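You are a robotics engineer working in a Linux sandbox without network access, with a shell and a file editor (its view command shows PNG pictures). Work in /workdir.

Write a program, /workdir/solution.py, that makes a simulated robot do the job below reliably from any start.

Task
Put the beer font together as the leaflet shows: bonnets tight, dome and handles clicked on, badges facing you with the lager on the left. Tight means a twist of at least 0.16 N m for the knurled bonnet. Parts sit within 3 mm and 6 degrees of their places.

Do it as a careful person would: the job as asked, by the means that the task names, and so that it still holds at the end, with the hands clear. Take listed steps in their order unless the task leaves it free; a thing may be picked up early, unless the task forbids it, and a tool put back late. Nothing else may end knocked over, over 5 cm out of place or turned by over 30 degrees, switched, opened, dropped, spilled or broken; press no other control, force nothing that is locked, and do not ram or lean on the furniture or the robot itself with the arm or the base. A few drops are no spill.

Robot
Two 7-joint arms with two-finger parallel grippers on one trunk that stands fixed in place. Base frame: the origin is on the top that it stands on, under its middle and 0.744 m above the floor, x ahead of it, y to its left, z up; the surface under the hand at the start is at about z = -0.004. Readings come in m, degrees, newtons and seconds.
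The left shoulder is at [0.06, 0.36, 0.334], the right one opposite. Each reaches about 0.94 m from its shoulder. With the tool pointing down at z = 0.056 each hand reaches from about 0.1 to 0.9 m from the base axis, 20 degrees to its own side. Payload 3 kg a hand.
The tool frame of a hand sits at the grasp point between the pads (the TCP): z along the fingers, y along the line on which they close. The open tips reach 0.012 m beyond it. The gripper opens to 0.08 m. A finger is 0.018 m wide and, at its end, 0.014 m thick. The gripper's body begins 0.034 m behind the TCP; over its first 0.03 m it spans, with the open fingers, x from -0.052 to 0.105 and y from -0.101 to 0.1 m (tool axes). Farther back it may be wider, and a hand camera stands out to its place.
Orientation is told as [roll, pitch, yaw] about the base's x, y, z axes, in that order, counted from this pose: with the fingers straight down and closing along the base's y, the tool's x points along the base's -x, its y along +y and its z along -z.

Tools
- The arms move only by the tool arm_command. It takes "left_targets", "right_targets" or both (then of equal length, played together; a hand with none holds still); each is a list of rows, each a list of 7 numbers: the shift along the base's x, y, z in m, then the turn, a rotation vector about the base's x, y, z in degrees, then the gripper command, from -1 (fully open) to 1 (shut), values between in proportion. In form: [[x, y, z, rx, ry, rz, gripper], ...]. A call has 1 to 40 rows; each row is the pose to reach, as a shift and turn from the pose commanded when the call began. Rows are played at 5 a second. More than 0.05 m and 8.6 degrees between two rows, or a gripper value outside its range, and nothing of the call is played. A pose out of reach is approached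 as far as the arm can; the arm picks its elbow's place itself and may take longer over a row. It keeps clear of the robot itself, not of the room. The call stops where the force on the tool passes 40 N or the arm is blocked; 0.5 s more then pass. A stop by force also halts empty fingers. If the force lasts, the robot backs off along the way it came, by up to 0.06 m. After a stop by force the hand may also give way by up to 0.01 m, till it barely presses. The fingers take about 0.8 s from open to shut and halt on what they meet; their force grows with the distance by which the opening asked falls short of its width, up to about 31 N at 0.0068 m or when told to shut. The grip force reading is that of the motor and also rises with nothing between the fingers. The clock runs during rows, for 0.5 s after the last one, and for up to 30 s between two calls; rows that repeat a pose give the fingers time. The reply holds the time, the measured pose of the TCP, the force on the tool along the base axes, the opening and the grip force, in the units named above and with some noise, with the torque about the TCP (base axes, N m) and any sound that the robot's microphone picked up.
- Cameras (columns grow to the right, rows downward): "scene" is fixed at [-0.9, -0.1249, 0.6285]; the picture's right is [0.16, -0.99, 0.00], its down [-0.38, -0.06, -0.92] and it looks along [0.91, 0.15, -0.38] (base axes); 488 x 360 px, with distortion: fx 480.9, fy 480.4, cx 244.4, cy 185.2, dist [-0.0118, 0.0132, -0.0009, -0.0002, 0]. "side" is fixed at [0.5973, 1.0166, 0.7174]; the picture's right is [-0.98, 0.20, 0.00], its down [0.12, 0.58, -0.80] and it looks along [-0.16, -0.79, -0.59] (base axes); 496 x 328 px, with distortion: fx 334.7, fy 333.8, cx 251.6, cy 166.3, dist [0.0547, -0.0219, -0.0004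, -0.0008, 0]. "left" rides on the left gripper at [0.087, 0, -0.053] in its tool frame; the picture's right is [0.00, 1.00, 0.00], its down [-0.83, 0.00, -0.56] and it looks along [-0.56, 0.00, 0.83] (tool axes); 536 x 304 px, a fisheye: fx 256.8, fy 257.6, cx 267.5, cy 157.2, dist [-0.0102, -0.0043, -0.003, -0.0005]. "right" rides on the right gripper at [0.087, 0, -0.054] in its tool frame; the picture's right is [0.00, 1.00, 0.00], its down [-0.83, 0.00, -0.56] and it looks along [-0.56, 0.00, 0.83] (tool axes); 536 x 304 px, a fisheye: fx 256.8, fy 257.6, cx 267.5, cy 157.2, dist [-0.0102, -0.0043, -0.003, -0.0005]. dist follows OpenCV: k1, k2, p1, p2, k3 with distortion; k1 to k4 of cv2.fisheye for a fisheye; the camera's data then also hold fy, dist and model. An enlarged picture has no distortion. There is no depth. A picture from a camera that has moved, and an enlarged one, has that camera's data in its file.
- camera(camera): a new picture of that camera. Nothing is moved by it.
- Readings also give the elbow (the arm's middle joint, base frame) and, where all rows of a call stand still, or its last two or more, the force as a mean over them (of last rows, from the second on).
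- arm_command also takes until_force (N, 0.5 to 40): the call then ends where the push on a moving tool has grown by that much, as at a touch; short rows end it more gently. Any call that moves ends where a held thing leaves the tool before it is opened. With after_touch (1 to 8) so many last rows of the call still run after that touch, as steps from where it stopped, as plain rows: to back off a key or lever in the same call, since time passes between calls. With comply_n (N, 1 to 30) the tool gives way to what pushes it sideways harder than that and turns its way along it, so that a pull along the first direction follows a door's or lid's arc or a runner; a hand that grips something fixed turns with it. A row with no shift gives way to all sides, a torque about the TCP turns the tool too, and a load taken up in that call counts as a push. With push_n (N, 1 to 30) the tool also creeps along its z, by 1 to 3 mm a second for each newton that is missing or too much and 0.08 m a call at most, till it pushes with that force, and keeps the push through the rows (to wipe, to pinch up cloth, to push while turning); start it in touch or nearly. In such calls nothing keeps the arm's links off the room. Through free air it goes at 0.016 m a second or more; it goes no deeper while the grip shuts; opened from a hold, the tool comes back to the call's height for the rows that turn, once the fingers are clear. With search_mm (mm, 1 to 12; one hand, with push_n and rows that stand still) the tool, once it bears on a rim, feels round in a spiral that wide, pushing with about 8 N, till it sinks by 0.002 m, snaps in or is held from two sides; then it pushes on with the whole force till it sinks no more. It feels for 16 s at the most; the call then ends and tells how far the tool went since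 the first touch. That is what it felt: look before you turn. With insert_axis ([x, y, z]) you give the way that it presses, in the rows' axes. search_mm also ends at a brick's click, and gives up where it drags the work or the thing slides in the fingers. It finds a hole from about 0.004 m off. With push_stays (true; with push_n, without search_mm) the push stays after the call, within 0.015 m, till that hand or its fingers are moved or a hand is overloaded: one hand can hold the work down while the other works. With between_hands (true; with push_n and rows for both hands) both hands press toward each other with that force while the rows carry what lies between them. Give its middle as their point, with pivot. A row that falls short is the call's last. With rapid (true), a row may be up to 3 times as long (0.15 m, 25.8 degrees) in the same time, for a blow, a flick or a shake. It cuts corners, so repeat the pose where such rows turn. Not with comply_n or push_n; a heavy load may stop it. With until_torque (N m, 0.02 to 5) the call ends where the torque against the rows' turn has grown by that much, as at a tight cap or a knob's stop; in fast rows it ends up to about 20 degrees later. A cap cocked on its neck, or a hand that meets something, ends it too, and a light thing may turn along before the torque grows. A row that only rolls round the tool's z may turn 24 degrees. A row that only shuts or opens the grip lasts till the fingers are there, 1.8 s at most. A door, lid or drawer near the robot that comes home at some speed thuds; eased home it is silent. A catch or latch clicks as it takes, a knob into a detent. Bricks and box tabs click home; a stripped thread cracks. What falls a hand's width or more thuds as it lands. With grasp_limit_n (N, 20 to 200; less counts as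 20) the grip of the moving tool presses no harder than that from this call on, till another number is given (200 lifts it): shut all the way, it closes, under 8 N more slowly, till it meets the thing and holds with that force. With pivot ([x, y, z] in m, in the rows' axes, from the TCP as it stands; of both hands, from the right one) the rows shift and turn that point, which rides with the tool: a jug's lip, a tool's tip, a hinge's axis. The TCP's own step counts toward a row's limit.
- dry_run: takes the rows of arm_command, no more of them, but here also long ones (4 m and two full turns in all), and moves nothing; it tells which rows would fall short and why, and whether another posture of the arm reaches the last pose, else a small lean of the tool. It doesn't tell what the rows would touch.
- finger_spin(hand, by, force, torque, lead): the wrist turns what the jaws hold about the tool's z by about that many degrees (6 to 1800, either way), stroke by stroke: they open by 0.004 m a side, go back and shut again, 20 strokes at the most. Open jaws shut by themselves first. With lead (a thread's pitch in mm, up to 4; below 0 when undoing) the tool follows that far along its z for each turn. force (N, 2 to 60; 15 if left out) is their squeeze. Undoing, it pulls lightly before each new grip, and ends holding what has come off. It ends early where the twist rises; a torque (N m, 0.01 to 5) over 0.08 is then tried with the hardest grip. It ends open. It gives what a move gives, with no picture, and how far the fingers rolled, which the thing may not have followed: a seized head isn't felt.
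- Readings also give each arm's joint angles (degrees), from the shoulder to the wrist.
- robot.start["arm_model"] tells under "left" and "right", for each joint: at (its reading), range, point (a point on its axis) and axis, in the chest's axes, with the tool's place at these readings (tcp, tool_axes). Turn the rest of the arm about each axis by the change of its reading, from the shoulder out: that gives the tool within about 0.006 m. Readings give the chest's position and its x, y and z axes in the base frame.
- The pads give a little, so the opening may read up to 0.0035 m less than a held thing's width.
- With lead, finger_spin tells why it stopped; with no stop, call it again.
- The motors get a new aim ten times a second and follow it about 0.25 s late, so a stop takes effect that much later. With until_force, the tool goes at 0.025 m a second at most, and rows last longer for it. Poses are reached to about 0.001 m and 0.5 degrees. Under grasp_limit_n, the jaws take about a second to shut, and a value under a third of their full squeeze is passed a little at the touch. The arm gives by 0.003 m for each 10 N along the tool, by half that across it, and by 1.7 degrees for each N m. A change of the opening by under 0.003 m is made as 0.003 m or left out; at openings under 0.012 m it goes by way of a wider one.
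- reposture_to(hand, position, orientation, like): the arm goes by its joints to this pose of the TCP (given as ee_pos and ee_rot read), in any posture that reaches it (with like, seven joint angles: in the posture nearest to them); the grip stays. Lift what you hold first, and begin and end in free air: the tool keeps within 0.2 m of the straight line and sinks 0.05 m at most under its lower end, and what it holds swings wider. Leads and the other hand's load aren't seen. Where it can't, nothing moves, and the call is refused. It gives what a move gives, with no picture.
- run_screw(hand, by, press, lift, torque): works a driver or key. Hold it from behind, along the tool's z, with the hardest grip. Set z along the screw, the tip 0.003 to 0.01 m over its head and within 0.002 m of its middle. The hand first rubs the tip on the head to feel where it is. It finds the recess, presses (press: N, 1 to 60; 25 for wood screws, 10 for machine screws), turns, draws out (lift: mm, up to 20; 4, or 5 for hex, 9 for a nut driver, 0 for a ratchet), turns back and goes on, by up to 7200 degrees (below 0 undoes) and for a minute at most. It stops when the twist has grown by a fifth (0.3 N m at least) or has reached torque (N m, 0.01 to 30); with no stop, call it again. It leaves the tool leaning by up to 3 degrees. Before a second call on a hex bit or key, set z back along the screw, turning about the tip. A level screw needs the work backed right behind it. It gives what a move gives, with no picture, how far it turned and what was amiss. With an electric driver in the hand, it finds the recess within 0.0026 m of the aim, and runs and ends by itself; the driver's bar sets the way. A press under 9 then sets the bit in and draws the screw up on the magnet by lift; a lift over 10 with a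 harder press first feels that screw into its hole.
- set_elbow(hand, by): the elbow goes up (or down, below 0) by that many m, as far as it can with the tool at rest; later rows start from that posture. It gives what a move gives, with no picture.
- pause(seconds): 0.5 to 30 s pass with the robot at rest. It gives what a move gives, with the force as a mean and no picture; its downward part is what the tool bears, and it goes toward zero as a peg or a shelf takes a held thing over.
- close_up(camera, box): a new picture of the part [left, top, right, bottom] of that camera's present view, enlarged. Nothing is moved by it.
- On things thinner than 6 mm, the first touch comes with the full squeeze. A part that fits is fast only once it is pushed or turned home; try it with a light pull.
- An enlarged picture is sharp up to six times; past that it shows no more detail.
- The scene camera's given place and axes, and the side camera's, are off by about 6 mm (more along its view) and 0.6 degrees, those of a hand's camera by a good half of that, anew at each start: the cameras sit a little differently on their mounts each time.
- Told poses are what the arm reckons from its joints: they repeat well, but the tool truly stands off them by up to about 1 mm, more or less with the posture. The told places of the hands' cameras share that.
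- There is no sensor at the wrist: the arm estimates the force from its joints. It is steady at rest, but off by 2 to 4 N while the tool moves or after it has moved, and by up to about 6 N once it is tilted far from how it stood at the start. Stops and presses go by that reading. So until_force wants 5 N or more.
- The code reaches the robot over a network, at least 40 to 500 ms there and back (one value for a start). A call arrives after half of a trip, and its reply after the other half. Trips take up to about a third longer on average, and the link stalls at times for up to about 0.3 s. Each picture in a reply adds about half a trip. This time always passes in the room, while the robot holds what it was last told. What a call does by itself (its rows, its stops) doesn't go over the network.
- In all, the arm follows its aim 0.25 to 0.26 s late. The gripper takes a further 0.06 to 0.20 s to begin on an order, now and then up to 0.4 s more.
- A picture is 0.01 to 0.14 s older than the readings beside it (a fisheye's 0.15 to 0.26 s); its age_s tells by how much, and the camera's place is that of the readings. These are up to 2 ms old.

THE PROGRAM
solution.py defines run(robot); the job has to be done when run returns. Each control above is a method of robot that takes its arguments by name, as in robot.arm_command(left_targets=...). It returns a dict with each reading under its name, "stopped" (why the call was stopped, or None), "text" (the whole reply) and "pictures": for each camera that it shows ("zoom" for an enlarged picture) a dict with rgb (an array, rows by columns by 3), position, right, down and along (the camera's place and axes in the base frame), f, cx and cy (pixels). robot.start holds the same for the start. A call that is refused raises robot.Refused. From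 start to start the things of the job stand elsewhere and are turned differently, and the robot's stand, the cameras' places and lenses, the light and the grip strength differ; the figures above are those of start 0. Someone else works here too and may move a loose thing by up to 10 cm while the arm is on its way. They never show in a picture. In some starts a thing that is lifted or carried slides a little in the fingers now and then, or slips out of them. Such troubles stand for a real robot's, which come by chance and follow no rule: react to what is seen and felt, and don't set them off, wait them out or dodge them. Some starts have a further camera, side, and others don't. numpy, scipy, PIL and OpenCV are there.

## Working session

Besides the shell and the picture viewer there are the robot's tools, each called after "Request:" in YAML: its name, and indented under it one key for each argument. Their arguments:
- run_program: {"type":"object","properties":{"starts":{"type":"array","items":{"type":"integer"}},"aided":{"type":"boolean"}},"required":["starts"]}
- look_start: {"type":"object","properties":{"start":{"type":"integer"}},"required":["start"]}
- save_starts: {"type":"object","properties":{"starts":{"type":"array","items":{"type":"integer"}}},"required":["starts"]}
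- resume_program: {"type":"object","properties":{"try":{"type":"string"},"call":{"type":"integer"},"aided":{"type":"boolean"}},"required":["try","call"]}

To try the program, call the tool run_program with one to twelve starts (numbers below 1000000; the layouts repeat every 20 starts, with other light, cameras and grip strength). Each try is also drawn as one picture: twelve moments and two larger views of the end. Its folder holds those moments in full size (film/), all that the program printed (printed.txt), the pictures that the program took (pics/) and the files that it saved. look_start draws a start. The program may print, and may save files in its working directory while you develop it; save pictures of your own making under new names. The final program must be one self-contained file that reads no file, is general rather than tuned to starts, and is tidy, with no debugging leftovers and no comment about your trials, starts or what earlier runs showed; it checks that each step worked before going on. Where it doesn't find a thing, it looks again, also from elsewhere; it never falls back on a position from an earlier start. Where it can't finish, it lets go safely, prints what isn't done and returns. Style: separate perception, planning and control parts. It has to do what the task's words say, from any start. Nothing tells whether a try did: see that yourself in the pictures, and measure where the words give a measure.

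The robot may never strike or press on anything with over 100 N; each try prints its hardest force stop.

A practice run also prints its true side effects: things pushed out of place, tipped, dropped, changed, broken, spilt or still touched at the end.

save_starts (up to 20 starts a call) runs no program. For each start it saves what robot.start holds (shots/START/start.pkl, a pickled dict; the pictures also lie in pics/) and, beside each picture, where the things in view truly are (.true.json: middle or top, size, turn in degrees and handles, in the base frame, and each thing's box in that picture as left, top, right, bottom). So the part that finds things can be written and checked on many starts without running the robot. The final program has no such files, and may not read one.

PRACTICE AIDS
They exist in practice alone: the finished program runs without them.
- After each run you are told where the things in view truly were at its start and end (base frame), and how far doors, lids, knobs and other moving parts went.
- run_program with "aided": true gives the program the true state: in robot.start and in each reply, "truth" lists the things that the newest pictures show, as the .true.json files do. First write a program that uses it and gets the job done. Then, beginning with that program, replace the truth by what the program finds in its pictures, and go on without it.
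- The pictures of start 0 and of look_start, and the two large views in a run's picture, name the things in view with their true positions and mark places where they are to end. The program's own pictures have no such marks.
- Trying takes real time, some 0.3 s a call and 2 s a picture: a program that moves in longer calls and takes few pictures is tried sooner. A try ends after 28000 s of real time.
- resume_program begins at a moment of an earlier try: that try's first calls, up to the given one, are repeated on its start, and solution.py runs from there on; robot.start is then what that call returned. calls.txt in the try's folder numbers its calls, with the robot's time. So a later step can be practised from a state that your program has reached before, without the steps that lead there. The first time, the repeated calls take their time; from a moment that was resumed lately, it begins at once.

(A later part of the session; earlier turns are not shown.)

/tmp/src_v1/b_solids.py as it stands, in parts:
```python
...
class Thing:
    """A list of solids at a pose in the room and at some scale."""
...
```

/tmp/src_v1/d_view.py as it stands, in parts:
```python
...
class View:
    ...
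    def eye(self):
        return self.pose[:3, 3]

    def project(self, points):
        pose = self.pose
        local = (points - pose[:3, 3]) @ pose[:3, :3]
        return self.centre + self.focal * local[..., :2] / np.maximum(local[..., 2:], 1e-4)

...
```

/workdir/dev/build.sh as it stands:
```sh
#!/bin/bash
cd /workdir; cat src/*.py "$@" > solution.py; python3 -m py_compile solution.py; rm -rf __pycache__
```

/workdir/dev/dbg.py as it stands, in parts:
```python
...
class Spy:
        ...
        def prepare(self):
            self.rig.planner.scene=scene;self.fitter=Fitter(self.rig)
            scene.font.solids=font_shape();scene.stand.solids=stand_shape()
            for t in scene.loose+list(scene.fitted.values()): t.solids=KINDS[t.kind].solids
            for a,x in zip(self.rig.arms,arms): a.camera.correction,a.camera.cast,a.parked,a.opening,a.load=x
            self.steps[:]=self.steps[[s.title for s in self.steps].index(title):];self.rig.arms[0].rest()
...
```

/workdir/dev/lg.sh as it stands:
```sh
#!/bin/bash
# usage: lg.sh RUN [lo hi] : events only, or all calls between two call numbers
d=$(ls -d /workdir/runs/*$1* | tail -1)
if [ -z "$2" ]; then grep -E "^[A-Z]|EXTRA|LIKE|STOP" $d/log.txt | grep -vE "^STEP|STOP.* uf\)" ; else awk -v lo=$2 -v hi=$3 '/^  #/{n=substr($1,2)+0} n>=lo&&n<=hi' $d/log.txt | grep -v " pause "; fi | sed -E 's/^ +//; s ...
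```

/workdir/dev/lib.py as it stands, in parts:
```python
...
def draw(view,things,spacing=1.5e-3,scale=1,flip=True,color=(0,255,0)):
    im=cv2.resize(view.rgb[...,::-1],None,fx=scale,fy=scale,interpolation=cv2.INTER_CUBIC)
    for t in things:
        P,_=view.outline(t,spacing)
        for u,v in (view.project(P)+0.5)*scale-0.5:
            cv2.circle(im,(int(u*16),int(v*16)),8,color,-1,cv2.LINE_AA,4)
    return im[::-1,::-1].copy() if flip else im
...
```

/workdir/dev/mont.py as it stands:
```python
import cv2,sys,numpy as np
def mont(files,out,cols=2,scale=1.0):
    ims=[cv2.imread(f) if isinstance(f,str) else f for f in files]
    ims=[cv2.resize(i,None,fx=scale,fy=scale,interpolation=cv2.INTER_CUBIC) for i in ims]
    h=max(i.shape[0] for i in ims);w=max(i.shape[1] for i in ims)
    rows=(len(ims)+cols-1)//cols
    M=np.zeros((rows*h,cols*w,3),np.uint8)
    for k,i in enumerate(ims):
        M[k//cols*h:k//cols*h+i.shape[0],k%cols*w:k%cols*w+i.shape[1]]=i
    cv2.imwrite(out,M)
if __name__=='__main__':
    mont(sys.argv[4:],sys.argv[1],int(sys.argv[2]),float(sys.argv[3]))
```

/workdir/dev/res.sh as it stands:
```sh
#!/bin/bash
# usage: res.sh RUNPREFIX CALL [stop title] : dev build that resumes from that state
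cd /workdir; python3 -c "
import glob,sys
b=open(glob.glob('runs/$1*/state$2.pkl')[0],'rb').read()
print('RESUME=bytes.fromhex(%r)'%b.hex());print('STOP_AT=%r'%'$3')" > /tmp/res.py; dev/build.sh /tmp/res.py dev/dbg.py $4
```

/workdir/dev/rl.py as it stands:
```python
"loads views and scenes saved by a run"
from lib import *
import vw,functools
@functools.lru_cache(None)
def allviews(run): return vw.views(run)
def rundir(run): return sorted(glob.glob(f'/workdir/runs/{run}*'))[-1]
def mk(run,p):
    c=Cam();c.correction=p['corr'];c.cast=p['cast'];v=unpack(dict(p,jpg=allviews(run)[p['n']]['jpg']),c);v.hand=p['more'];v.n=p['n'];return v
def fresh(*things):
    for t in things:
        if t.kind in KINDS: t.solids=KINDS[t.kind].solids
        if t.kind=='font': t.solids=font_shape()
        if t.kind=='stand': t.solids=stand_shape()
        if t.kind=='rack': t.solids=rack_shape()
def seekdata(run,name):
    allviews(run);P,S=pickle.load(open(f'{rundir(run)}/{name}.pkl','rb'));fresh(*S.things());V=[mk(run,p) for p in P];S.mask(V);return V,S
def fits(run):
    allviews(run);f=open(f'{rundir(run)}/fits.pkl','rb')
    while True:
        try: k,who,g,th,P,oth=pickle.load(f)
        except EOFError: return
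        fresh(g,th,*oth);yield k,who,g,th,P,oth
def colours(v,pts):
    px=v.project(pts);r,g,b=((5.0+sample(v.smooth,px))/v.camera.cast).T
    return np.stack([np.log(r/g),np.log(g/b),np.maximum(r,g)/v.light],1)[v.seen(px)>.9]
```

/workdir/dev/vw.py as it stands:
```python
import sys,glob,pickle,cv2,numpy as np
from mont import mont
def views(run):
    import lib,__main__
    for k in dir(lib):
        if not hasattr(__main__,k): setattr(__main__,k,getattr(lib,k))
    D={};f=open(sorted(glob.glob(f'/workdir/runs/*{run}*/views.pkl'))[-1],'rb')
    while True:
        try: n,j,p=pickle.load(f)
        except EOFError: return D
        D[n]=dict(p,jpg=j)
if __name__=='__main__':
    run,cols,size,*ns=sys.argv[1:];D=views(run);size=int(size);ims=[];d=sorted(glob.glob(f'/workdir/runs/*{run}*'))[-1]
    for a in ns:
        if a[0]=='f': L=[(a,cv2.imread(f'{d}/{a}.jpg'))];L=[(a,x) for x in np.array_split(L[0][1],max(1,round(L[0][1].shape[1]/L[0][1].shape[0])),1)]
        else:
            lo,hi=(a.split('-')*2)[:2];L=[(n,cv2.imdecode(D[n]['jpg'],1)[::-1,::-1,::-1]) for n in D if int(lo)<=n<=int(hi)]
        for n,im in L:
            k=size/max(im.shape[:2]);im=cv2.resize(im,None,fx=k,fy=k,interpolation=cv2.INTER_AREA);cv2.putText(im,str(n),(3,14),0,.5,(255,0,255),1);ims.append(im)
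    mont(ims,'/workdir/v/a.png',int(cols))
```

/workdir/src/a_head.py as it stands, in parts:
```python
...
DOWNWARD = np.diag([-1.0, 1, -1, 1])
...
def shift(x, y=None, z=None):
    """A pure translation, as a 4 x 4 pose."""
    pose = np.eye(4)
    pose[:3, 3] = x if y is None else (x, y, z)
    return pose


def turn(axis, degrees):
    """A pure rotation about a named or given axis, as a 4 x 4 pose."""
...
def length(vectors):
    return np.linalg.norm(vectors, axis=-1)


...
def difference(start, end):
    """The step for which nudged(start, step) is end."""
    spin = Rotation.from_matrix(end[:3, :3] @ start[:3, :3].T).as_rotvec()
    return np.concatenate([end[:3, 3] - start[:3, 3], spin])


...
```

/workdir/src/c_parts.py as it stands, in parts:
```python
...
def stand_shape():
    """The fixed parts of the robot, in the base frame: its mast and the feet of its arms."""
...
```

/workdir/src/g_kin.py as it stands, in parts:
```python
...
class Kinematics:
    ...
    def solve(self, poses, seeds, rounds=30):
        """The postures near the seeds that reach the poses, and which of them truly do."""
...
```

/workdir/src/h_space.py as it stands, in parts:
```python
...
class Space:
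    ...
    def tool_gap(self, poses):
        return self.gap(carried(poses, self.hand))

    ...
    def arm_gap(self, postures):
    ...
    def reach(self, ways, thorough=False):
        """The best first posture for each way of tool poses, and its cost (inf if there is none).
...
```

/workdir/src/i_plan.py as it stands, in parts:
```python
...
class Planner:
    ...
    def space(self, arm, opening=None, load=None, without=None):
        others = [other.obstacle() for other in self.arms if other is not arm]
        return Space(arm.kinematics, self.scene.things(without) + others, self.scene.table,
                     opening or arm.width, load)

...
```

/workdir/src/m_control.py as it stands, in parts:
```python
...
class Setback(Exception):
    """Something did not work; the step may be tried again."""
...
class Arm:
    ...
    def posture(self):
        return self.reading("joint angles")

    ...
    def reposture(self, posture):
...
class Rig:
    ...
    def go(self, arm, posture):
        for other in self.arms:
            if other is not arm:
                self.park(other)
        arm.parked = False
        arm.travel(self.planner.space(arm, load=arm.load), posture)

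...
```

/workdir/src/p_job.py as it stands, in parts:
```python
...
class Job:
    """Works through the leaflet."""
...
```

```bash
cd /workdir; W=170 dev/lg.sh 018_start11 | head -58;  W=190 dev/lg.sh 018_start12 | grep -v "^FIT.*\(check_load\|sight\|font_in\)" | head -90
```

```text
#20 repos l [396.7,-2.7,445.2] F [-1.4,1.4,-1.7] w 80.1 0.0 [38,5,10,93,-2,107,-2] LIKE [48. 5. -0. 93. -1. 107. -2.]  
SEEK grid 32 [(0.72,[123.0,22.0,3.0],1.0)] 10s
SEEK tray 32 [(0.51,[323.0,383.0,4.0],1.0)] 10s
SEEK dome 32 [(0.55,[372.0,535.0,7.0],1.0)] 1s
SEEK lager badge 32 [(0.59,[346.0,-121.0,31.0],1.0)] 3s
SEEK cider badge 32 [(0.54,[336.0,-219.0,31.0],1.0)] 3s
SEEK seal 32 [(0.78,[553.0,20.0,-1.0],1.0),(0.77,[239.0,217.0,-2.0],1.0)] 2s
SEEK bonnet 32 [(0.35,[462.0,419.0,0.0],1.0),(0.33,[464.0,283.0,1.0],1.0)] 2s
SEEK piston 32 [(0.59,[228.0,-219.0,19.0],1.0),(0.58,[238.0,-45.0,19.0],1.0)] 14s
SEEK handle 32 [(0.42,[483.0,-162.0,6.0],0.06),(0.37,[453.0,-207.0,5.0],0.03)] 10s
CHOOSE @67 drip tray ('right','tilt',0,0.0,0.65,0.017) 1s
FIT1 inspect tray [-2.17 -0.58 0.] [0.33 -0.31 -0.39] s1.000 g0.10>0.50 m0.50
FIT2 check_load tray [-0.04 -0.41 -0.13] [0.13 0.19 -0.2] s1.000 g0.26>0.50 m0.50
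LOAD T[0.7 -0. 1.7] tilt 0/0
FIT3 font_in font [-0.54 0.22 0.01] [0. -0. 0.] s1.000 g0.45>0.51 
FIT4 check_load tray [-2.03 -0.17 -0.86] [-0.48 0.22 0.26] s0.999 g0.48>0.63 m0.63
LOAD T[-0.6 -2.2 0.6] tilt 0/1
ENTER drip tray True [0.55 1.75 -2.2] T[-0.9 -2.6 1.3] tilt 1/1
FASTEN drip tray True
FIT5 seen_on_seat tray [0.28 -0.13 2.2] [-0.68 0.11 -0.22] s1.000 g0.17>0.59 m0.59
SEEN drip tray (True,([-0.01,-0.3 ,-2.24]),'T[-0.4 -0.7 1.4] tilt 0/1')
CHOOSE @105 drip grid ('right','tilt',-18,0.72,0.22,0.03) 2s
FIT6 inspect grid [-0.8 -0.45 0.09] [0.03 -0.16 -0.03] s1.000 g0.34>0.69 m0.69
FIT7 check_load grid [0. 0.07 -0.24] [0.07 -0.19 -0.13] s1.005 g0.43>0.55 m0.55
LOAD T[0.2 -0.3 0.5] tilt 0/0
FIT8 font_in font [-0.12 -0.02 -0.06] [-0. 0. -0.01] s1.000 g0.43>0.45 
FIT9 check_load grid [-0.12 -0.09 -0.41] [0.16 -0.19 0.09] s1.002 g0.31>0.63 m0.63
LOAD T[0.1 -0.3 -0.1] tilt 0/0
ENTER drip grid True [-0.27 0.3 -0.17] T[-0.3 0.2 -0.3] tilt 0/0
FASTEN drip grid True
FIT10 seen_on_seat grid [-0.01 -0.03 0.13] [0.05 -0.07 -0.18] s1.000 g0.37>0.38 m0.38
SEEN drip grid (True,([0.07,-0.05,-0.12]),'T[-0.6 0.6 -0.3] tilt 0/0')
CHOOSE @135 left seal ('right','tilt',0,0.0,0.2,0.029) 1s
FIT11 inspect seal [1.04 0.22 -0.91] [-0.09 0.6 -0.04] s1.000 g0.45>0.70 m0.70
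#145 r 5x[0.0,0.0,0.0] [238.2,217.8,10.1] F [0.5,0.2,2.8] w 13.0 4.4  STOP row 5 (right hand): the held thing left the tool; the commanded pose is now the measured one 
FIT12 check_load seal [0.11 0.13 0.52] [-0.16 -0.08 -0.01] s0.991 g0.20>0.41 m0.41
LOAD T[0.4 0.2 -0.6] tilt 0/1
FIT13 font_in font [0.27 0.27 0.06] [0. -0.05 0.01] s1.000 g0.37>0.52 
FIT14 check_load seal [-0.04 -0.5 0.06] [0.41 -0.08 -0.] s0.994 g0.43>0.50 m0.50
SETBACK the seal has slipped out of the fingers
SEEK seal 8 [] 0s
SEEK seal 24 [] 2s
SEEK seal 8 [] 0s
SEEK seal 8 [] 0s
SEEK seal 8 [] 0s
SEEK seal 8 [] 0s
SEEK seal 8 [] 0s
SEEK seal 8 [] 0s
SEEK seal 8 [] 0s
SEEK seal 8 [] 0s
SEEK seal 8 [] 0s
SEEK seal 0 [] 0s
SEEK seal 8 [] 0s
SEEK seal 8 [(0.01,[59.0,-92.0,-2.0],1.0)] 0s
SEEK seal 8 [] 0s
SEEK seal 8 [] 0s
SEEK seal 0 [] 0s
CHOOSE @387 left seal ('left','tilt',-10,1.25,0.51,0.029) 2s
#43 repos r [395.0,2.2,446.1] F [-0.4,-1.9,1.5] w 80.0 0.1 [38,5,10,93,-2,107,-2] LIKE [48. 5. -0. 93. -1. 107. -2.]  
SEEK grid 32 [(0.61,[137.0,-181.0,1.0],1.0)] 10s
SEEK tray 32 [(0.42,[215.0,346.0,4.0],1.0)] 8s
SEEK dome 32 [(0.6,[140.0,54.0,6.0],1.0)] 3s
SEEK lager badge 32 [(0.47,[302.0,-205.0,33.0],1.0)] 3s
SEEK cider badge 32 [(0.46,[295.0,-314.0,32.0],1.0)] 2s
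SEEK seal 32 [(0.78,[351.0,235.0,-3.0],1.0),(0.78,[325.0,191.0,-3.0],1.0)] 2s
SEEK bonnet 32 [(0.35,[404.0,201.0,0.0],1.0),(0.31,[413.0,283.0,1.0],1.0)] 3s
SEEK piston 32 [(0.53,[241.0,-321.0,20.0],1.0),(0.52,[579.0,-128.0,21.0],1.0)] 16s
SEEK handle 32 [(0.59,[462.0,-269.0,5.0],0.06),(0.5,[493.0,-109.0,4.0],0.06)] 11s
CHOOSE @67 drip tray ('left','tilt',0,0.0,2.32,0.017) 5s
REFUSED reposture_to left [13. 10. -21. 161. -160. -10. -96.] [0.26 0.36 0.06] it found no way there; nothing moved
SETBACK it found no way there; nothing moved
#72 repos l [305.5,323.2,104.8] F [1.3,1.2,-0.3] w 16.6 0.1 [-15,2,13,158,-161,-15,-75] LIKE [2. 2. -4. 158. -160. -15. -76.]  
REFUSED reposture_to left [13. 10. -21. 161. -160. -10. -96.] [0.26 0.36 0.06] it found no way there; nothing moved
SETBACK it found no way there; nothing moved
REFUSED reposture_to left [13. 10. -21. 161. -160. -10. -96.] [0.26 0.36 0.06] it found no way there; nothing moved
SETBACK it found no way there; nothing moved
REFUSED reposture_to left [13. 10. -21. 161. -160. -10. -96.] [0.26 0.36 0.06] it found no way there; nothing moved
SETBACK it found no way there; nothing moved
REFUSED reposture_to left [11. 10. -18. 160. -163. -10. -92.] [0.26 0.36 0.06] it found no way there; nothing moved
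SETBACK it found no way there; nothing moved
REFUSED reposture_to left [13. 10. -21. 161. -160. -10. -96.] [0.26 0.36 0.06] it found no way there; nothing moved
SETBACK it found no way there; nothing moved
SETBACK the left arm finds no way
CHOOSE @75 drip tray ('left','tilt',0,0.0,1.97,0.017) 5s
REFUSED reposture_to left [15. 10. -23. 161. -158. -10. 80.] [0.26 0.36 0.06] it found no way there; nothing moved
SETBACK it found no way there; nothing moved
REFUSED reposture_to left [15. 10. -23. 161. -158. -10. 80.] [0.26 0.36 0.06] it found no way there; nothing moved
SETBACK it found no way there; nothing moved
REFUSED reposture_to left [17. 10. -26. 160. -157. -11. 68.] [0.26 0.36 0.06] it found no way there; nothing moved
SETBACK it found no way there; nothing moved
#77 repos l [269.0,363.3,64.5] F [-0.4,1.5,0.0] w 16.6 0.0 [27,11,-40,161,-146,-12,43] LIKE [19. 10. -29. 160. -156. -12. 56.]  
REFUSED reposture_to left [15. 10. -23. 161. -158. -10. 80.] [0.26 0.36 0.06] it found no way there; nothing moved
SETBACK it found no way there; nothing moved
REFUSED reposture_to left [18. 10. -27. 161. -155. -10. 71.] [0.26 0.36 0.06] it found no way there; nothing moved
SETBACK it found no way there; nothing moved
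REFUSED reposture_to left [21. 11. -32. 161. -152. -11. 62.] [0.26 0.36 0.06] it found no way there; nothing moved
SETBACK it found no way there; nothing moved
SETBACK the left arm finds no way
CHOOSE @77 drip tray ('right','tilt',0,1.0,1.61,0.017) 6s
#79 repos l [410.1,784.9,263.0] F [3.0,1.8,-0.1] w 16.6 0.0 [-17,-1,-29,137,-73,34,22] LIKE [-26. -1. -20. 137. -73. 34. 22.]  
FIT1 inspect tray [-2.29 -2.08 0.85] [0.63 -0.27 0.07] s1.000 g0.01>0.52 m0.52
LOAD T[1.9 1.5 6.9] tilt 21/20
SETBACK the right arm has no room
LOAD T[2.8 -1. 8.9] tilt 21/22
LOAD T[4. -5. 24.2] tilt 1/1
CHOOSE @107 drip tray ('right','tilt',0,0.0,3.34,0.017) 5s
REFUSED reposture_to right [40. 75. 58. 69. -62. 68. -192.] [0.26 0.36 0.06] it found no way there; nothing moved
SETBACK it found no way there; nothing moved
REFUSED reposture_to right [40. 75. 58. 69. -62. 68. -192.] [0.26 0.36 0.06] it found no way there; nothing moved
SETBACK it found no way there; nothing moved
REFUSED reposture_to right [40. 75. 58. 69. -62. 68. -192.] [0.26 0.36 0.06] it found no way there; nothing moved
SETBACK it found no way there; nothing moved
REFUSED reposture_to right [40. 75. 58. 69. -62. 68. -192.] [0.26 0.36 0.06] it found no way there; nothing moved
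SETBACK it found no way there; nothing moved
REFUSED reposture_to right [40. 75. 58. 69. -62. 68. -192.] [0.26 0.36 0.06] it found no way there; nothing moved
SETBACK it found no way there; nothing moved
REFUSED reposture_to right [40. 75. 58. 69. -62. 68. -192.] [0.26 0.36 0.06] it found no way there; nothing moved
SETBACK it found no way there; nothing moved
SETBACK the right arm finds no way
CHOOSE @113 drip tray ('right','tilt',0,1.0,1.51,0.017) 5s
FIT5 inspect tray [3.14 -6.78 -0.28] [0.37 -0.01 2.57] s1.000 g0.02>0.55 m0.54
LOAD T[0.4 -0.8 1.2] tilt 1/0
LOAD T[0.6 1. 1.6] tilt 0/0
ENTER drip tray True [-0.69 0.25 -2.15] T[0.5 1.2 2.] tilt 0/0
FASTEN drip tray True
FIT9 seen_on_seat tray [0.78 -0.77 1.45] [0.13 -0.09 0.11] s1.000 g0.16>0.64 m0.64
SEEN drip tray (True,([-0.74,0.7 ,-1.34]),'T[0.6 0.7 1.1] tilt 0/0')
CHOOSE @146 drip grid ('left','tilt',28,1.12,0.05,0.031) 3s
#152 repos l [615.8,342.0,422.6] F [0.2,1.1,-1.4] w 31.7 0.1 [-14,1,9,105,20,79,31] LIKE [-1. 1. -4. 105. 21. 79. 31.]  
FIT10 inspect grid [0.87 -0.28 -0.55] [-0.01 0.22 0.12] s1.000 g0.40>0.60 m0.60
LOAD T[0.1 0.6 0.9] tilt 3/4
LOAD T[0.1 -0. -0.1] tilt 3/0
#179 l 3x[0.0,0.0,0.0] push_n=10 search_mm=4 insert_axis=[0,0,-1] [261.5,13.0,44.4] F [-1.4,0.3,6.4] w 16.5 31.0  EXTRA {'the left tool went since the first touch': [0.001,0.0011,-0.0017]}
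ENTER drip grid False [0.12 0.2 29.95] T[-0.5 -0.4 1.6] tilt 1/0
LOAD T[-0.4 -0.4 1.8] tilt 1/0
#186 l 3x[0.0,0.0,0.0] push_n=10 search_mm=4 insert_axis=[0,0,-1] [267.8,3.2,44.3] F [-1.9,1.9,3.0] w 16.5 31.2  EXTRA {'the left tool went since the first touch': [0.0067,-0.0091,0.0]}
ENTER drip grid False [1.06 1.06 30.5] T[-0.6 -0.2 2.] tilt 1/0
SETBACK the drip grid does not go in
LOAD T[-0.5 -0.2 1.3] tilt 1/0
SETBACK stopped in row 4 (left hand): the force on the tool changed by as much as was asked; the commanded pose now lies on the row's line,as far along as the tool got
LOAD T[-2.9 -0.1 0.6] tilt 45/0
SETBACK stopped in row 4 (left hand): the force on the tool changed by as much as was asked; the commanded pose now lies on the row's line,as far along as the tool got
LOAD T[-3.1 -0.6 -0.] tilt 44/0
SETBACK stopped in row 3 (left hand): the force on the tool changed by as much as was asked; the commanded pose now lies on the row's line,as far along as the tool got
SEEK grid 8 [(0.56,[131.0,-168.0,2.0],1.0)] 2s
CHOOSE @221 drip grid ('right','tilt',-10,0.4,0.64,0.031) 3s
#223 repos r [108.0,-29.2,117.4] F [0.1,0.2,-1.6] w 31.2 0.1 [106,-5,-16,163,112,7,-35] LIKE [115. -5. -25. 163. 112. 7. -35.]  
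REFUSED reposture_to right [132. 4. -33. 164. 148. -17. -48.] [0.11 -0.17 0.1] it found no way there; nothing moved
```

View /workdir/runs/018_start12/film.png

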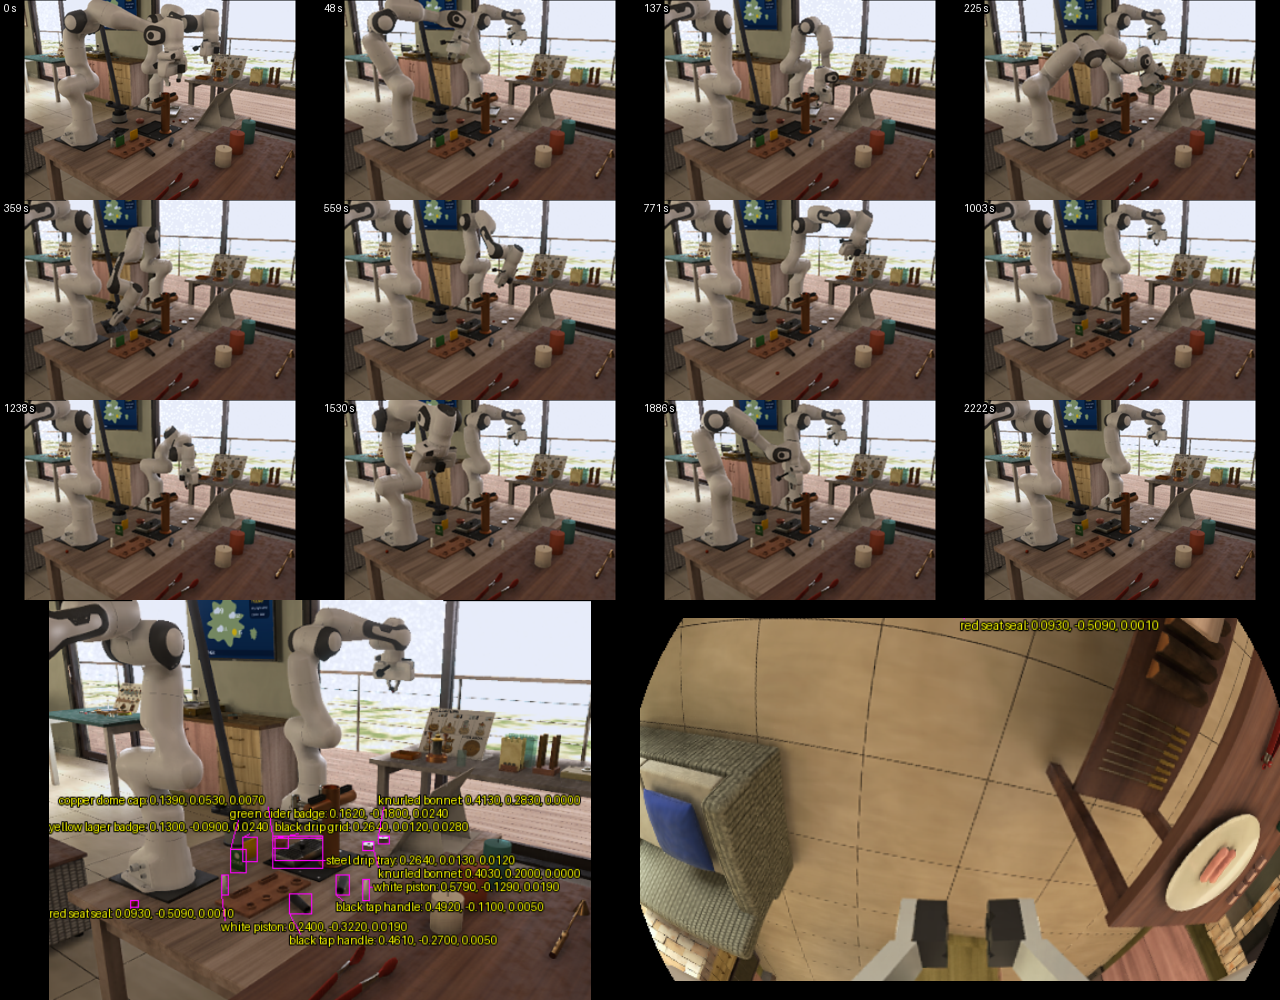

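```bash
cd /workdir && M=1 W=150 dev/lg.sh 018_start12 86 93; echo ...; W=150 dev/lg.sh 018_start12 174 206; echo; M=1 W=150 dev/lg.sh 018_start11 76 84;  M=1 W=150 dev/lg.sh 018_start11 94 100; W=150 dev/lg.sh 018_start11 | grep -A32 "CHOOSE @387" | grep -v ^FIT; grep -n "40 N\|passe" runs/018_start11/log.txt | cut -c1-250; cd dev; python3 vw.py 018_start12 4 300 f2 f12 f13 f14 f15 f16 f17
```

```text
#86 r 5x[0.4,0.8,-50.0] uf=12 [266.7,345.0,49.5] F [0.9,-0.4,0.1] w 16.6 0.0 M [0.01,-0.02,0.02] R [0.3,0.3,-69.4] 
FIT1 inspect tray [-2.29 -2.08 0.85] [0.63 -0.27 0.07] s1.000 g0.01>0.52 m0.52
#89 r 1x[-0.8,-2.6,-1.3] [266.4,342.4,48.5] F [1.3,0.1,0.1] w 16.6 0.1 M [-0.12,0.19,-0.01] R [-0.1,0.2,-69.4] 
#90 r 8x[-0.1,-0.1,-36.0] uf=7 [265.8,341.9,12.7] F [-0.2,-0.6,0.6] w 16.6 0.2 M [-0.05,-0.08,0.12] R [-0.1,0.2,-69.4] 
#91 r 3x[0.0,0.0,0.0] [265.9,341.9,12.4] F [-0.3,-0.6,0.6] w 3.2 31.9 M [-0.07,-0.07,0.14] R [-0.2,0.2,-69.4] 
#92 r 4x[0.3,0.3,35.0] [268.8,342.2,47.6] F [5.8,-0.5,-4.5] w 3.2 30.5 M [-0.03,-0.24,-0.37] R [0.4,-0.1,-69.9] 
#93 r 1x[-3.0,-0.6,-0.4] [268.1,341.7,47.7] F [9.3,-0.7,-4.2] w 3.2 31.1 M [0.03,-0.22,-0.51] R [0.1,-0.2,-69.8] 
...
FIT12 font_in font [0.17 0.62 -0.27] [0. 0. 0.02] s1.000 g0.67>0.76 
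FIT13 check_load grid [3.37 -0.03 -3.26] [0.32 7.92 0.16] s0.998 g0.03>0.18 m0.18
LOAD T[0.1 -0. -0.1] tilt 3/0
#177 l 2x[-0.0,-0.6,-15.7] uf=12 [260.1,12.0,50.8] F [-0.9,-0.3,-1.6] w 16.4 31.2  
#178 l 11x[0.0,0.0,-24.6] uf=7 [260.7,11.8,46.0] F [-0.9,-0.6,0.6] w 16.4 31.3  STOP row 4 (left uf) 
#179 l 3x[0.0,0.0,0.0] push_n=10 search_mm=4 insert_axis=[0,0,-1] [261.5,13.0,44.4] F [-1.4,0.3,6.4] w 16.5 31.0  EXTRA {'the left tool went since the
#180 l 8x[0.0,0.0,-18.0] uf=7 [261.6,13.1,44.4] F [0.6,0.4,1.4] w 16.5 31.2  STOP row 2 (left uf) 
#181 l 5x[-0.3,-1.0,26.6] [261.4,12.2,70.7] F [-0.4,0.7,-2.5] w 16.5 31.2  
ENTER drip grid False [0.12 0.2 29.95] T[-0.5 -0.4 1.6] tilt 1/0
FIT14 check_load grid [0.11 0.24 0.23] [0.26 -0.02 -0.05] s1.001 g0.00>0.07 m0.07
LOAD T[-0.4 -0.4 1.8] tilt 1/0
#184 l 2x[0.0,0.0,-20.0] uf=12 [261.9,12.4,50.9] F [-1.2,2.2,-0.4] w 16.5 31.0  
#185 l 11x[0.0,0.0,-24.6] uf=7 [261.5,12.4,44.6] F [0.3,-0.2,2.0] w 16.5 31.1  STOP row 5 (left uf) 
#186 l 3x[0.0,0.0,0.0] push_n=10 search_mm=4 insert_axis=[0,0,-1] [267.8,3.2,44.3] F [-1.9,1.9,3.0] w 16.5 31.2  EXTRA {'the left tool went since the 
#187 l 8x[0.0,0.0,-17.9] uf=7 [267.9,3.4,44.3] F [-0.5,0.7,0.9] w 16.5 30.5  STOP row 2 (left uf) 
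#188 l 5x[-6.6,8.7,26.7] [262.5,13.0,71.3] F [0.1,0.9,0.1] w 16.5 31.6  
ENTER drip grid False [1.06 1.06 30.5] T[-0.6 -0.2 2.] tilt 1/0
SETBACK the drip grid does not go in
FIT15 check_load grid [-0.06 0.5 -0.1] [-0.19 0.01 0.15] s0.999 g0.08>0.16 m0.16
LOAD T[-0.5 -0.2 1.3] tilt 1/0
#191 repos l [143.9,-46.4,145.6] F [-0.6,-0.4,-2.4] w 16.5 30.6 [33,-3,44,156,-81,18,-15]  
#192 repos l [276.8,-195.2,268.6] F [0.5,0.6,-2.4] w 16.4 31.1 [47,8,22,122,-4,40,11]  
#193 repos l [142.7,-175.1,80.8] F [6.8,13.5,-2.6] w 16.5 30.7 [80,26,-5,125,55,43,45]  
#194 l 4x[-2.7,-4.5,-37.9] uf=12 [140.7,-178.4,60.8] F [3.2,2.2,-1.2] w 16.4 31.6  STOP row 4 (left uf) 
SETBACK stopped in row 4 (left hand): the force on the tool changed by as much as was asked; the commanded pose now lies on the row's line,as far alon
FIT16 check_load grid [-0.05 -0.03 -0.14] [-0.43 0.01 0.26] s1.000 g0.01>0.03 m0.03
LOAD T[-2.9 -0.1 0.6] tilt 45/0
#197 repos l [141.0,-175.3,79.3] F [5.9,10.6,-7.3] w 16.5 31.0 [80,26,-4,125,54,43,46]  
#198 l 4x[-1.0,-4.3,-36.4] uf=12 [140.9,-179.7,61.4] F [3.8,7.4,-0.2] w 16.4 30.8  STOP row 4 (left uf) 
SETBACK stopped in row 4 (left hand): the force on the tool changed by as much as was asked; the commanded pose now lies on the row's line,as far alon
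FIT17 check_load grid [-0.1 -0.19 -0.] [0.08 -0. 0.09] s0.995 g0.02>0.03 m0.03
LOAD T[-3.1 -0.6 -0.] tilt 44/0
#201 repos l [140.9,-175.5,79.8] F [4.2,10.4,-6.7] w 16.5 30.9 [79,26,-3,125,54,42,46]  
#202 l 4x[-0.9,-4.1,-36.9] uf=12 [139.8,-179.4,62.0] F [1.6,5.2,-1.0] w 16.3 31.1  STOP row 3 (left uf) 
SETBACK stopped in row 3 (left hand): the force on the tool changed by as much as was asked; the commanded pose now lies on the row's line,as far alon
#203 l 14x[0.0,0.0,-69.7] uf=7 [139.9,-179.8,61.9] F [1.8,7.3,1.2] w 16.4 31.2  STOP row 2 (left uf) 
#204 l 3x[0.0,0.0,0.0] [140.1,-179.2,61.8] F [1.0,2.6,-2.2] w 28.3 0.0  
#205 l 1x[-0.1,0.4,0.1] [138.8,-181.2,62.0] F [1.6,2.1,-2.0] w 28.3 0.1  
#206 repos l [139.0,-180.7,201.9] F [1.0,1.1,-1.2] w 28.3 0.1 [78,11,-4,126,44,51,59]  

#77 r 5x[-0.3,-0.3,-49.9] uf=12 [332.4,342.1,49.5] F [1.0,0.4,2.3] w 16.9 0.1 M [-0.14,-0.1,-0.03] R [-0.2,0.1,-165.4] 
FIT1 inspect tray [-2.17 -0.58 0.] [0.33 -0.31 -0.39] s1.000 g0.10>0.50 m0.50
#80 r 1x[-1.7,-0.1,-0.3] [331.3,341.4,49.0] F [1.5,0.5,1.9] w 16.9 0.1 M [0.01,0.02,-0.07] R [-0.2,0.2,-165.4] 
#81 r 8x[-0.1,0.1,-36.0] uf=7 [330.9,341.6,13.3] F [0.7,0.1,2.1] w 16.9 0.1 M [-0.08,0.01,0.07] R [-0.2,0.1,-165.4] 
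#82 r 3x[0.0,0.0,0.0] [330.4,341.7,13.4] F [0.6,0.5,1.6] w 2.6 27.1 M [-0.16,0.09,0.03] R [-0.3,-0.3,-165.0] 
#83 r 4x[0.2,-0.1,35.0] [331.1,341.3,48.1] F [0.4,1.0,-1.8] w 2.6 26.8 M [-0.17,-0.01,-0.16] R [-0.3,-0.3,-165.0] 
#84 r 4x[0.1,-0.2,40.0] [331.0,340.8,88.1] F [0.3,1.6,-2.1] w 2.6 27.6 M [-0.24,-0.11,-0.27] R [-0.3,-0.3,-165.0] 
#96 r 2x[-0.6,-1.7,-17.3] uf=12 [274.9,107.2,29.0] F [0.9,1.7,-0.3] w 2.6 27.0 M [-0.26,0.1,0.13] R [-0.2,-0.2,84.2] 
#97 r 9x[0.0,0.0,-19.9] uf=7 [275.4,108.5,19.0] F [1.5,5.3,0.0] w 2.9 27.6 M [0.18,0.09,0.14] R [-0.8,-0.8,84.4] STOP row 8 (right uf) 
ENTER drip tray True [0.55 1.75 -2.2] T[-0.9 -2.6 1.3] tilt 1/1
FASTEN drip tray True
#98 r 3x[0.0,0.0,0.0] [274.7,107.1,19.0] F [1.0,1.4,0.9] w 17.8 0.0 M [-0.15,0.18,-0.03] R [-0.7,-0.1,84.4] 
#99 r 4x[-0.6,-1.5,35.0] [274.0,104.8,54.5] F [0.6,1.0,0.0] w 17.8 0.1 M [-0.16,0.13,-0.24] R [0.3,0.5,84.2] 
#100 r 1x[0.8,2.2,-0.5] [274.6,107.7,53.1] F [1.0,0.0,1.4] w 17.8 0.0 M [-0.09,0.03,-0.06] R [0.2,-0.2,84.1] 
CHOOSE @387 left seal ('left','tilt',-10,1.25,0.51,0.029) 2s
#400 l 5x[0.0,0.0,0.0] [554.7,20.5,11.2] F [-1.5,0.5,-0.5] w 12.8 3.0  STOP row 5 (left hand): the held thing left the tool; the commanded pose is now
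LOAD T[-1. 0.7 -0.8] tilt 0/2
LOAD T[-0.5 0. -0.4] tilt 2/1
ENTER left seal True [1.02 -0.04 1.64] T[-1.1 0.3 -0.1] tilt 2/0
FASTEN left seal True
SEEN left seal (True,([-0.6 ,0.02,1.26]),'T[0.2 0. 0.3] tilt 2/4')
CHOOSE @422 left piston ('left','tilt',0,0.0,0.04,0.026) 0s
LOAD T[0. 0.8 -0.9] tilt 0/0
REFUSED reposture_to left [-45. 18. 108. 126. 10. 87. -57.] [0.2 -0.03 0.33] it found no way there; nothing moved
SETBACK it found no way there; nothing moved
REFUSED reposture_to left [-44. 27. 114. 114. 7. 100. -45.] [0.2 -0.03 0.43] it found no way there; nothing moved
SETBACK it found no way there; nothing moved
LOAD T[-0.3 0. -0.7] tilt 0/0
ENTER left piston True [0.45 -1.48 -4.75] T[-0.4 0.7 3.2] tilt 2/0
#447 l 12x[0.0,0.0,-18.0] uf=32 [353.9,162.7,226.1] F [-2.5,0.6,-3.0] w 11.4 26.6  STOP row 5 (left hand): the force on the tool passed its limit at 4
FASTEN left piston True
#448 l 3x[0.0,0.0,0.0] [354.0,162.4,226.5] F [-2.6,1.4,-2.8] w 26.4 0.2  EXTRA {'stops so far': '1,the hardest at 44 N'}
#449 l 4x[-0.3,-0.4,35.4] [353.4,162.6,261.4] F [-2.1,0.6,-4.9] w 26.4 0.0  EXTRA {'stops so far': '1,the hardest at 44 N'}
#450 pause l [353.4,162.5,261.2] F [-2.1,0.5,-4.8] w 26.4 0.0  EXTRA {'stops so far': '1,the hardest at 44 N'}
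#452 l 4x[0.0,0.0,40.0] [353.2,162.2,301.5] F [-1.9,1.4,-2.0] w 26.4 0.1  EXTRA {'stops so far': '1,the hardest at 44 N'}
#453 pause l [353.3,162.2,301.4] F [-1.8,1.5,-1.9] w 26.4 0.0  EXTRA {'stops so far': '1,the hardest at 44 N'}
SEEN left piston (True,([0.62,-0.13,-1.41]),'T[-1.1 -1.3 1.] tilt 0/2')
321:  #447 t538/709 arm_c l 12x[0.0, 0.0, -18.0] until_force=32 [353.9, 162.7, 226.1] F [-2.5, 0.6, -3.0] w 11.4 26.6   M [-0.13, -0.19, 0.05] R [-0.2, 0.7, 114.5] STOP row 5 (left hand): the force on the tool passed its limit at 44 N (the readings a
```

View /workdir/v/a.png

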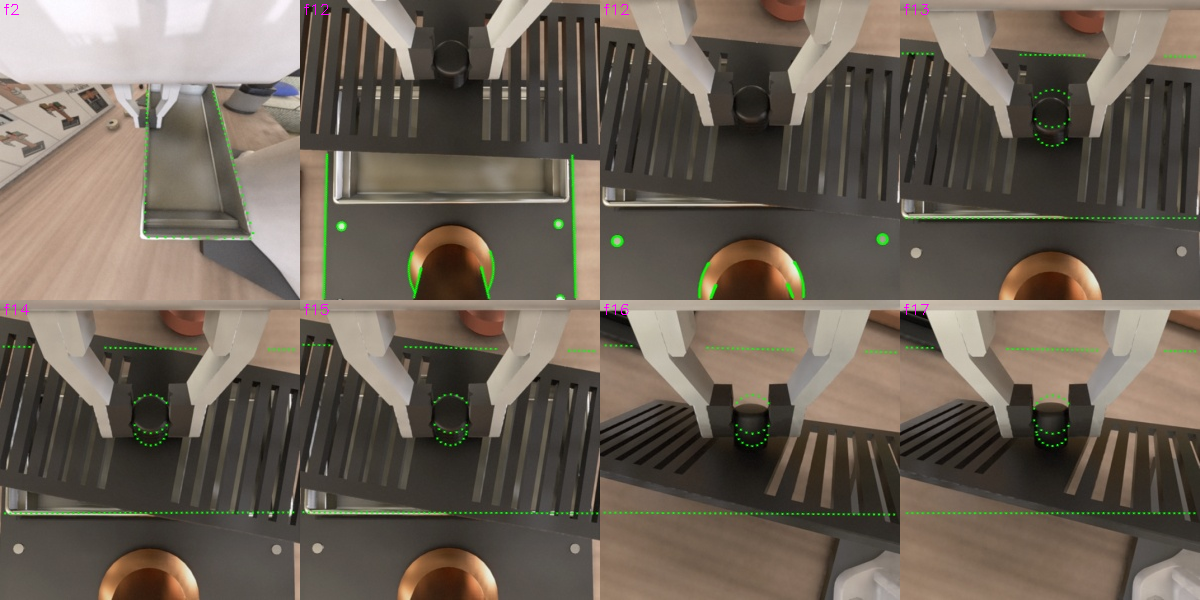

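```bash
cd /workdir/dev; cat > t12.py <<'E'
from rl import *
V,S=seekdata('018_start12','seek67_hand');ims=[]
st=Thing('s',stand_shape(),np.eye(4))
for i,c in ((5,(0.1,0.36,0.05)),(8,(0.1,-0.36,0.05)),(0,(0,0,0.05))):
    c=np.array(c)
    for v in sorted(V,key=lambda v:length((v.project(c)-np.array(v.rgb.shape[1::-1])/2)/v.rgb.shape[1::-1]))[:2]:
        v.hand=[];im=draw(v,[st],0.006);k=420/max(im.shape[:2]);ims.append(cv2.resize(im,None,fx=k,fy=k,interpolation=cv2.INTER_AREA))
D=allviews('018_start12')
for n in (85,88,96):
    if n in D:
        v=mk('018_start12',D[n]);v.hand=[];im=draw(v,[st],0.004);k=420/max(im.shape[:2]);ims.append(cv2.resize(im,None,fx=k,fy=k,interpolation=cv2.INTER_AREA))
print([n for n in D if 80<n<110])
mont(ims,'../v/a.png',3)
E
python3 t12.py
```

```text
[85, 88, 96, 97, 102]
```

View /workdir/v/a.png

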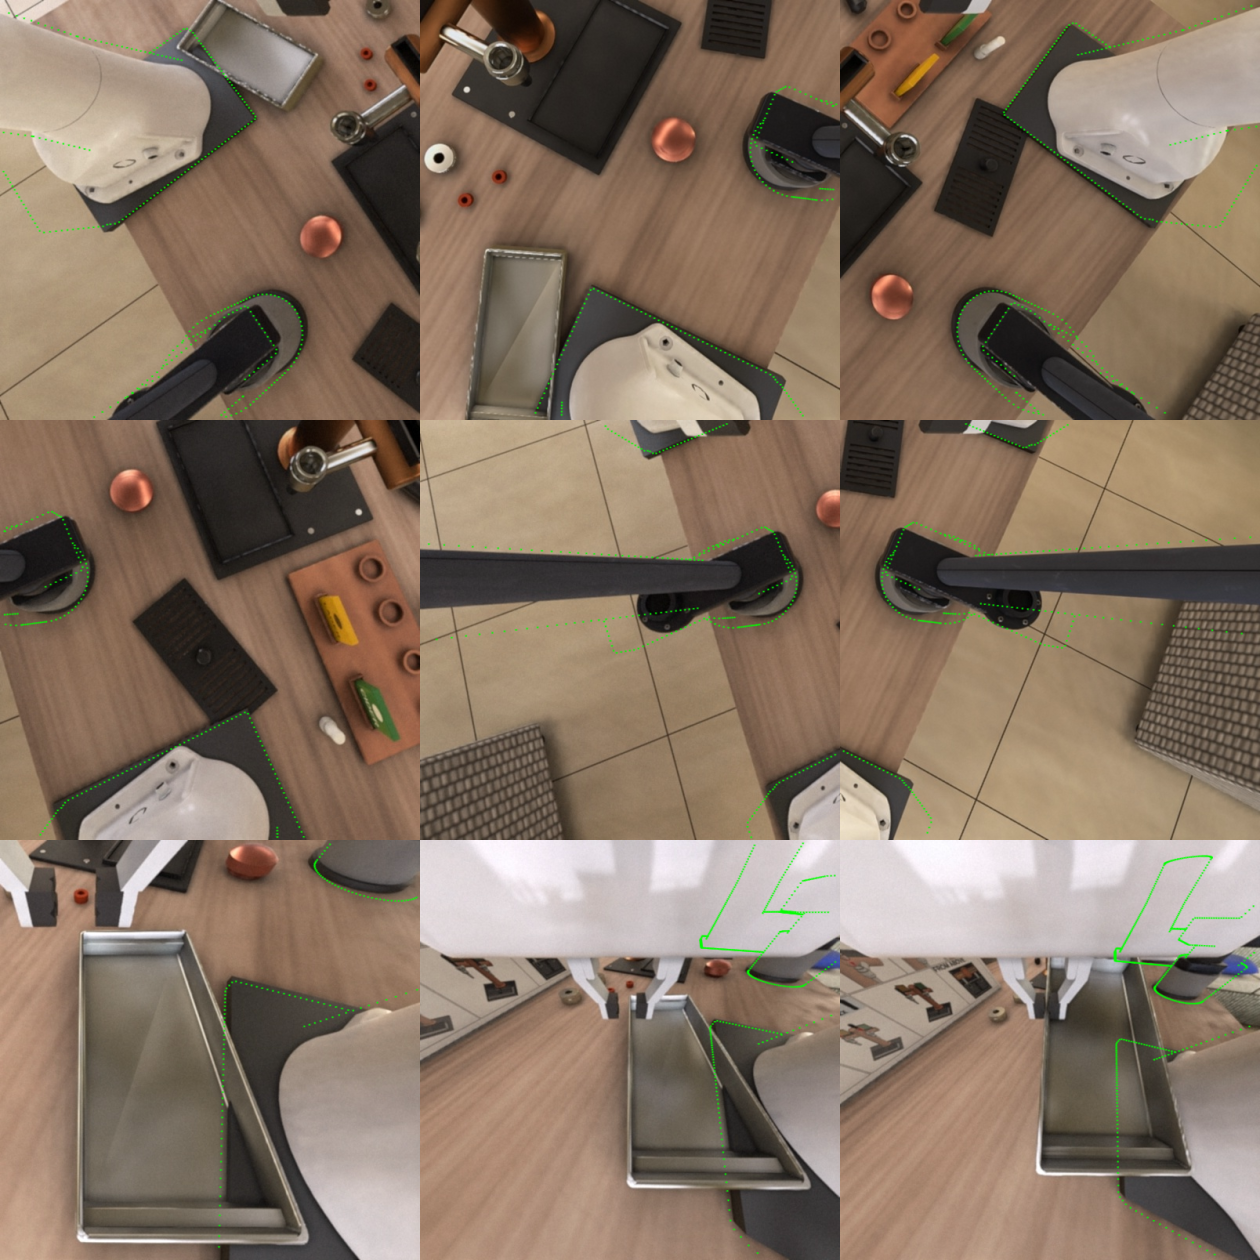

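```bash
cd /workdir && cat > dev/x3.py <<'E'
def _go(self):
    self.prepare();rig=self.rig;P=rig.planner;first=[1];out=[]
    def pose(c,d,b,z,yaw): return shift(c[0]+d*math.cos(math.radians(b)),c[1]+d*math.sin(math.radians(b)),z)@turn('z',b+yaw)@DOWNWARD
    L,R=rig.arms
    for arm,name,c,b,zs in ((L,'own',(0.06,0.36),35,(0.07,0.2)),(R,'other',(0.06,0.36),-25,(0.07,0.2)),(L,'pole',(0,0),40,(0.07,0.2))):
        for z in zs:
            for yaw in (90,0,180):
                d0=0.27 if name!='pole' else 0.25
                if name=='pole': b=0;d0=0.2;z=max(z,0.1) if z<0.1 else 0.3;z=0.07 if z<0.2 else z
                sp=P.space(arm);q,cost=sp.reach(pose(c,d0,b,z,yaw)[None,None])
                try:
                    if not np.isfinite(cost[0]): raise Setback('ik')
                    rig.go(arm,q[0])
                except Setback as e: print(name,z,yaw,'no',e);continue
                rows=[[*difference(arm.pose,pose(c,d0-0.005*k,b,z,yaw))[:3].tolist(),0,0,0,-1] for k in range(1,37)]
                r=arm.robot.dry_run(**{arm.side+'_targets':rows})
                print(name,z,yaw,d0,r['text'][:330 if first else 130].replace('\n','|'));first=[]
                last=None
                for d in np.arange(d0-0.02,0.09,-0.01):
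                    qq,ok=arm.kinematics.solve(pose(c,d,b,z,yaw)[None],arm.posture[None])
                    g=(round(d,3),sp.tool_gap(pose(c,d,b,z,yaw)[None]).round(3)[0]*1e3,sp.arm_gap(qq).round(3)[0]*1e3,qq[0].round().tolist())
                    if not ok[0]: print('  ik',g);break
                    try:
                        if not arm.reposture(qq[0]): print('  refused',g,'last',last and last[:3]);break
                    except Setback as e: print('  stop',g,e);break
                    last=g
Job.run=_go
E
dev/res.sh 018_start11 67 x dev/x3.py
```

```text
(no output)
```

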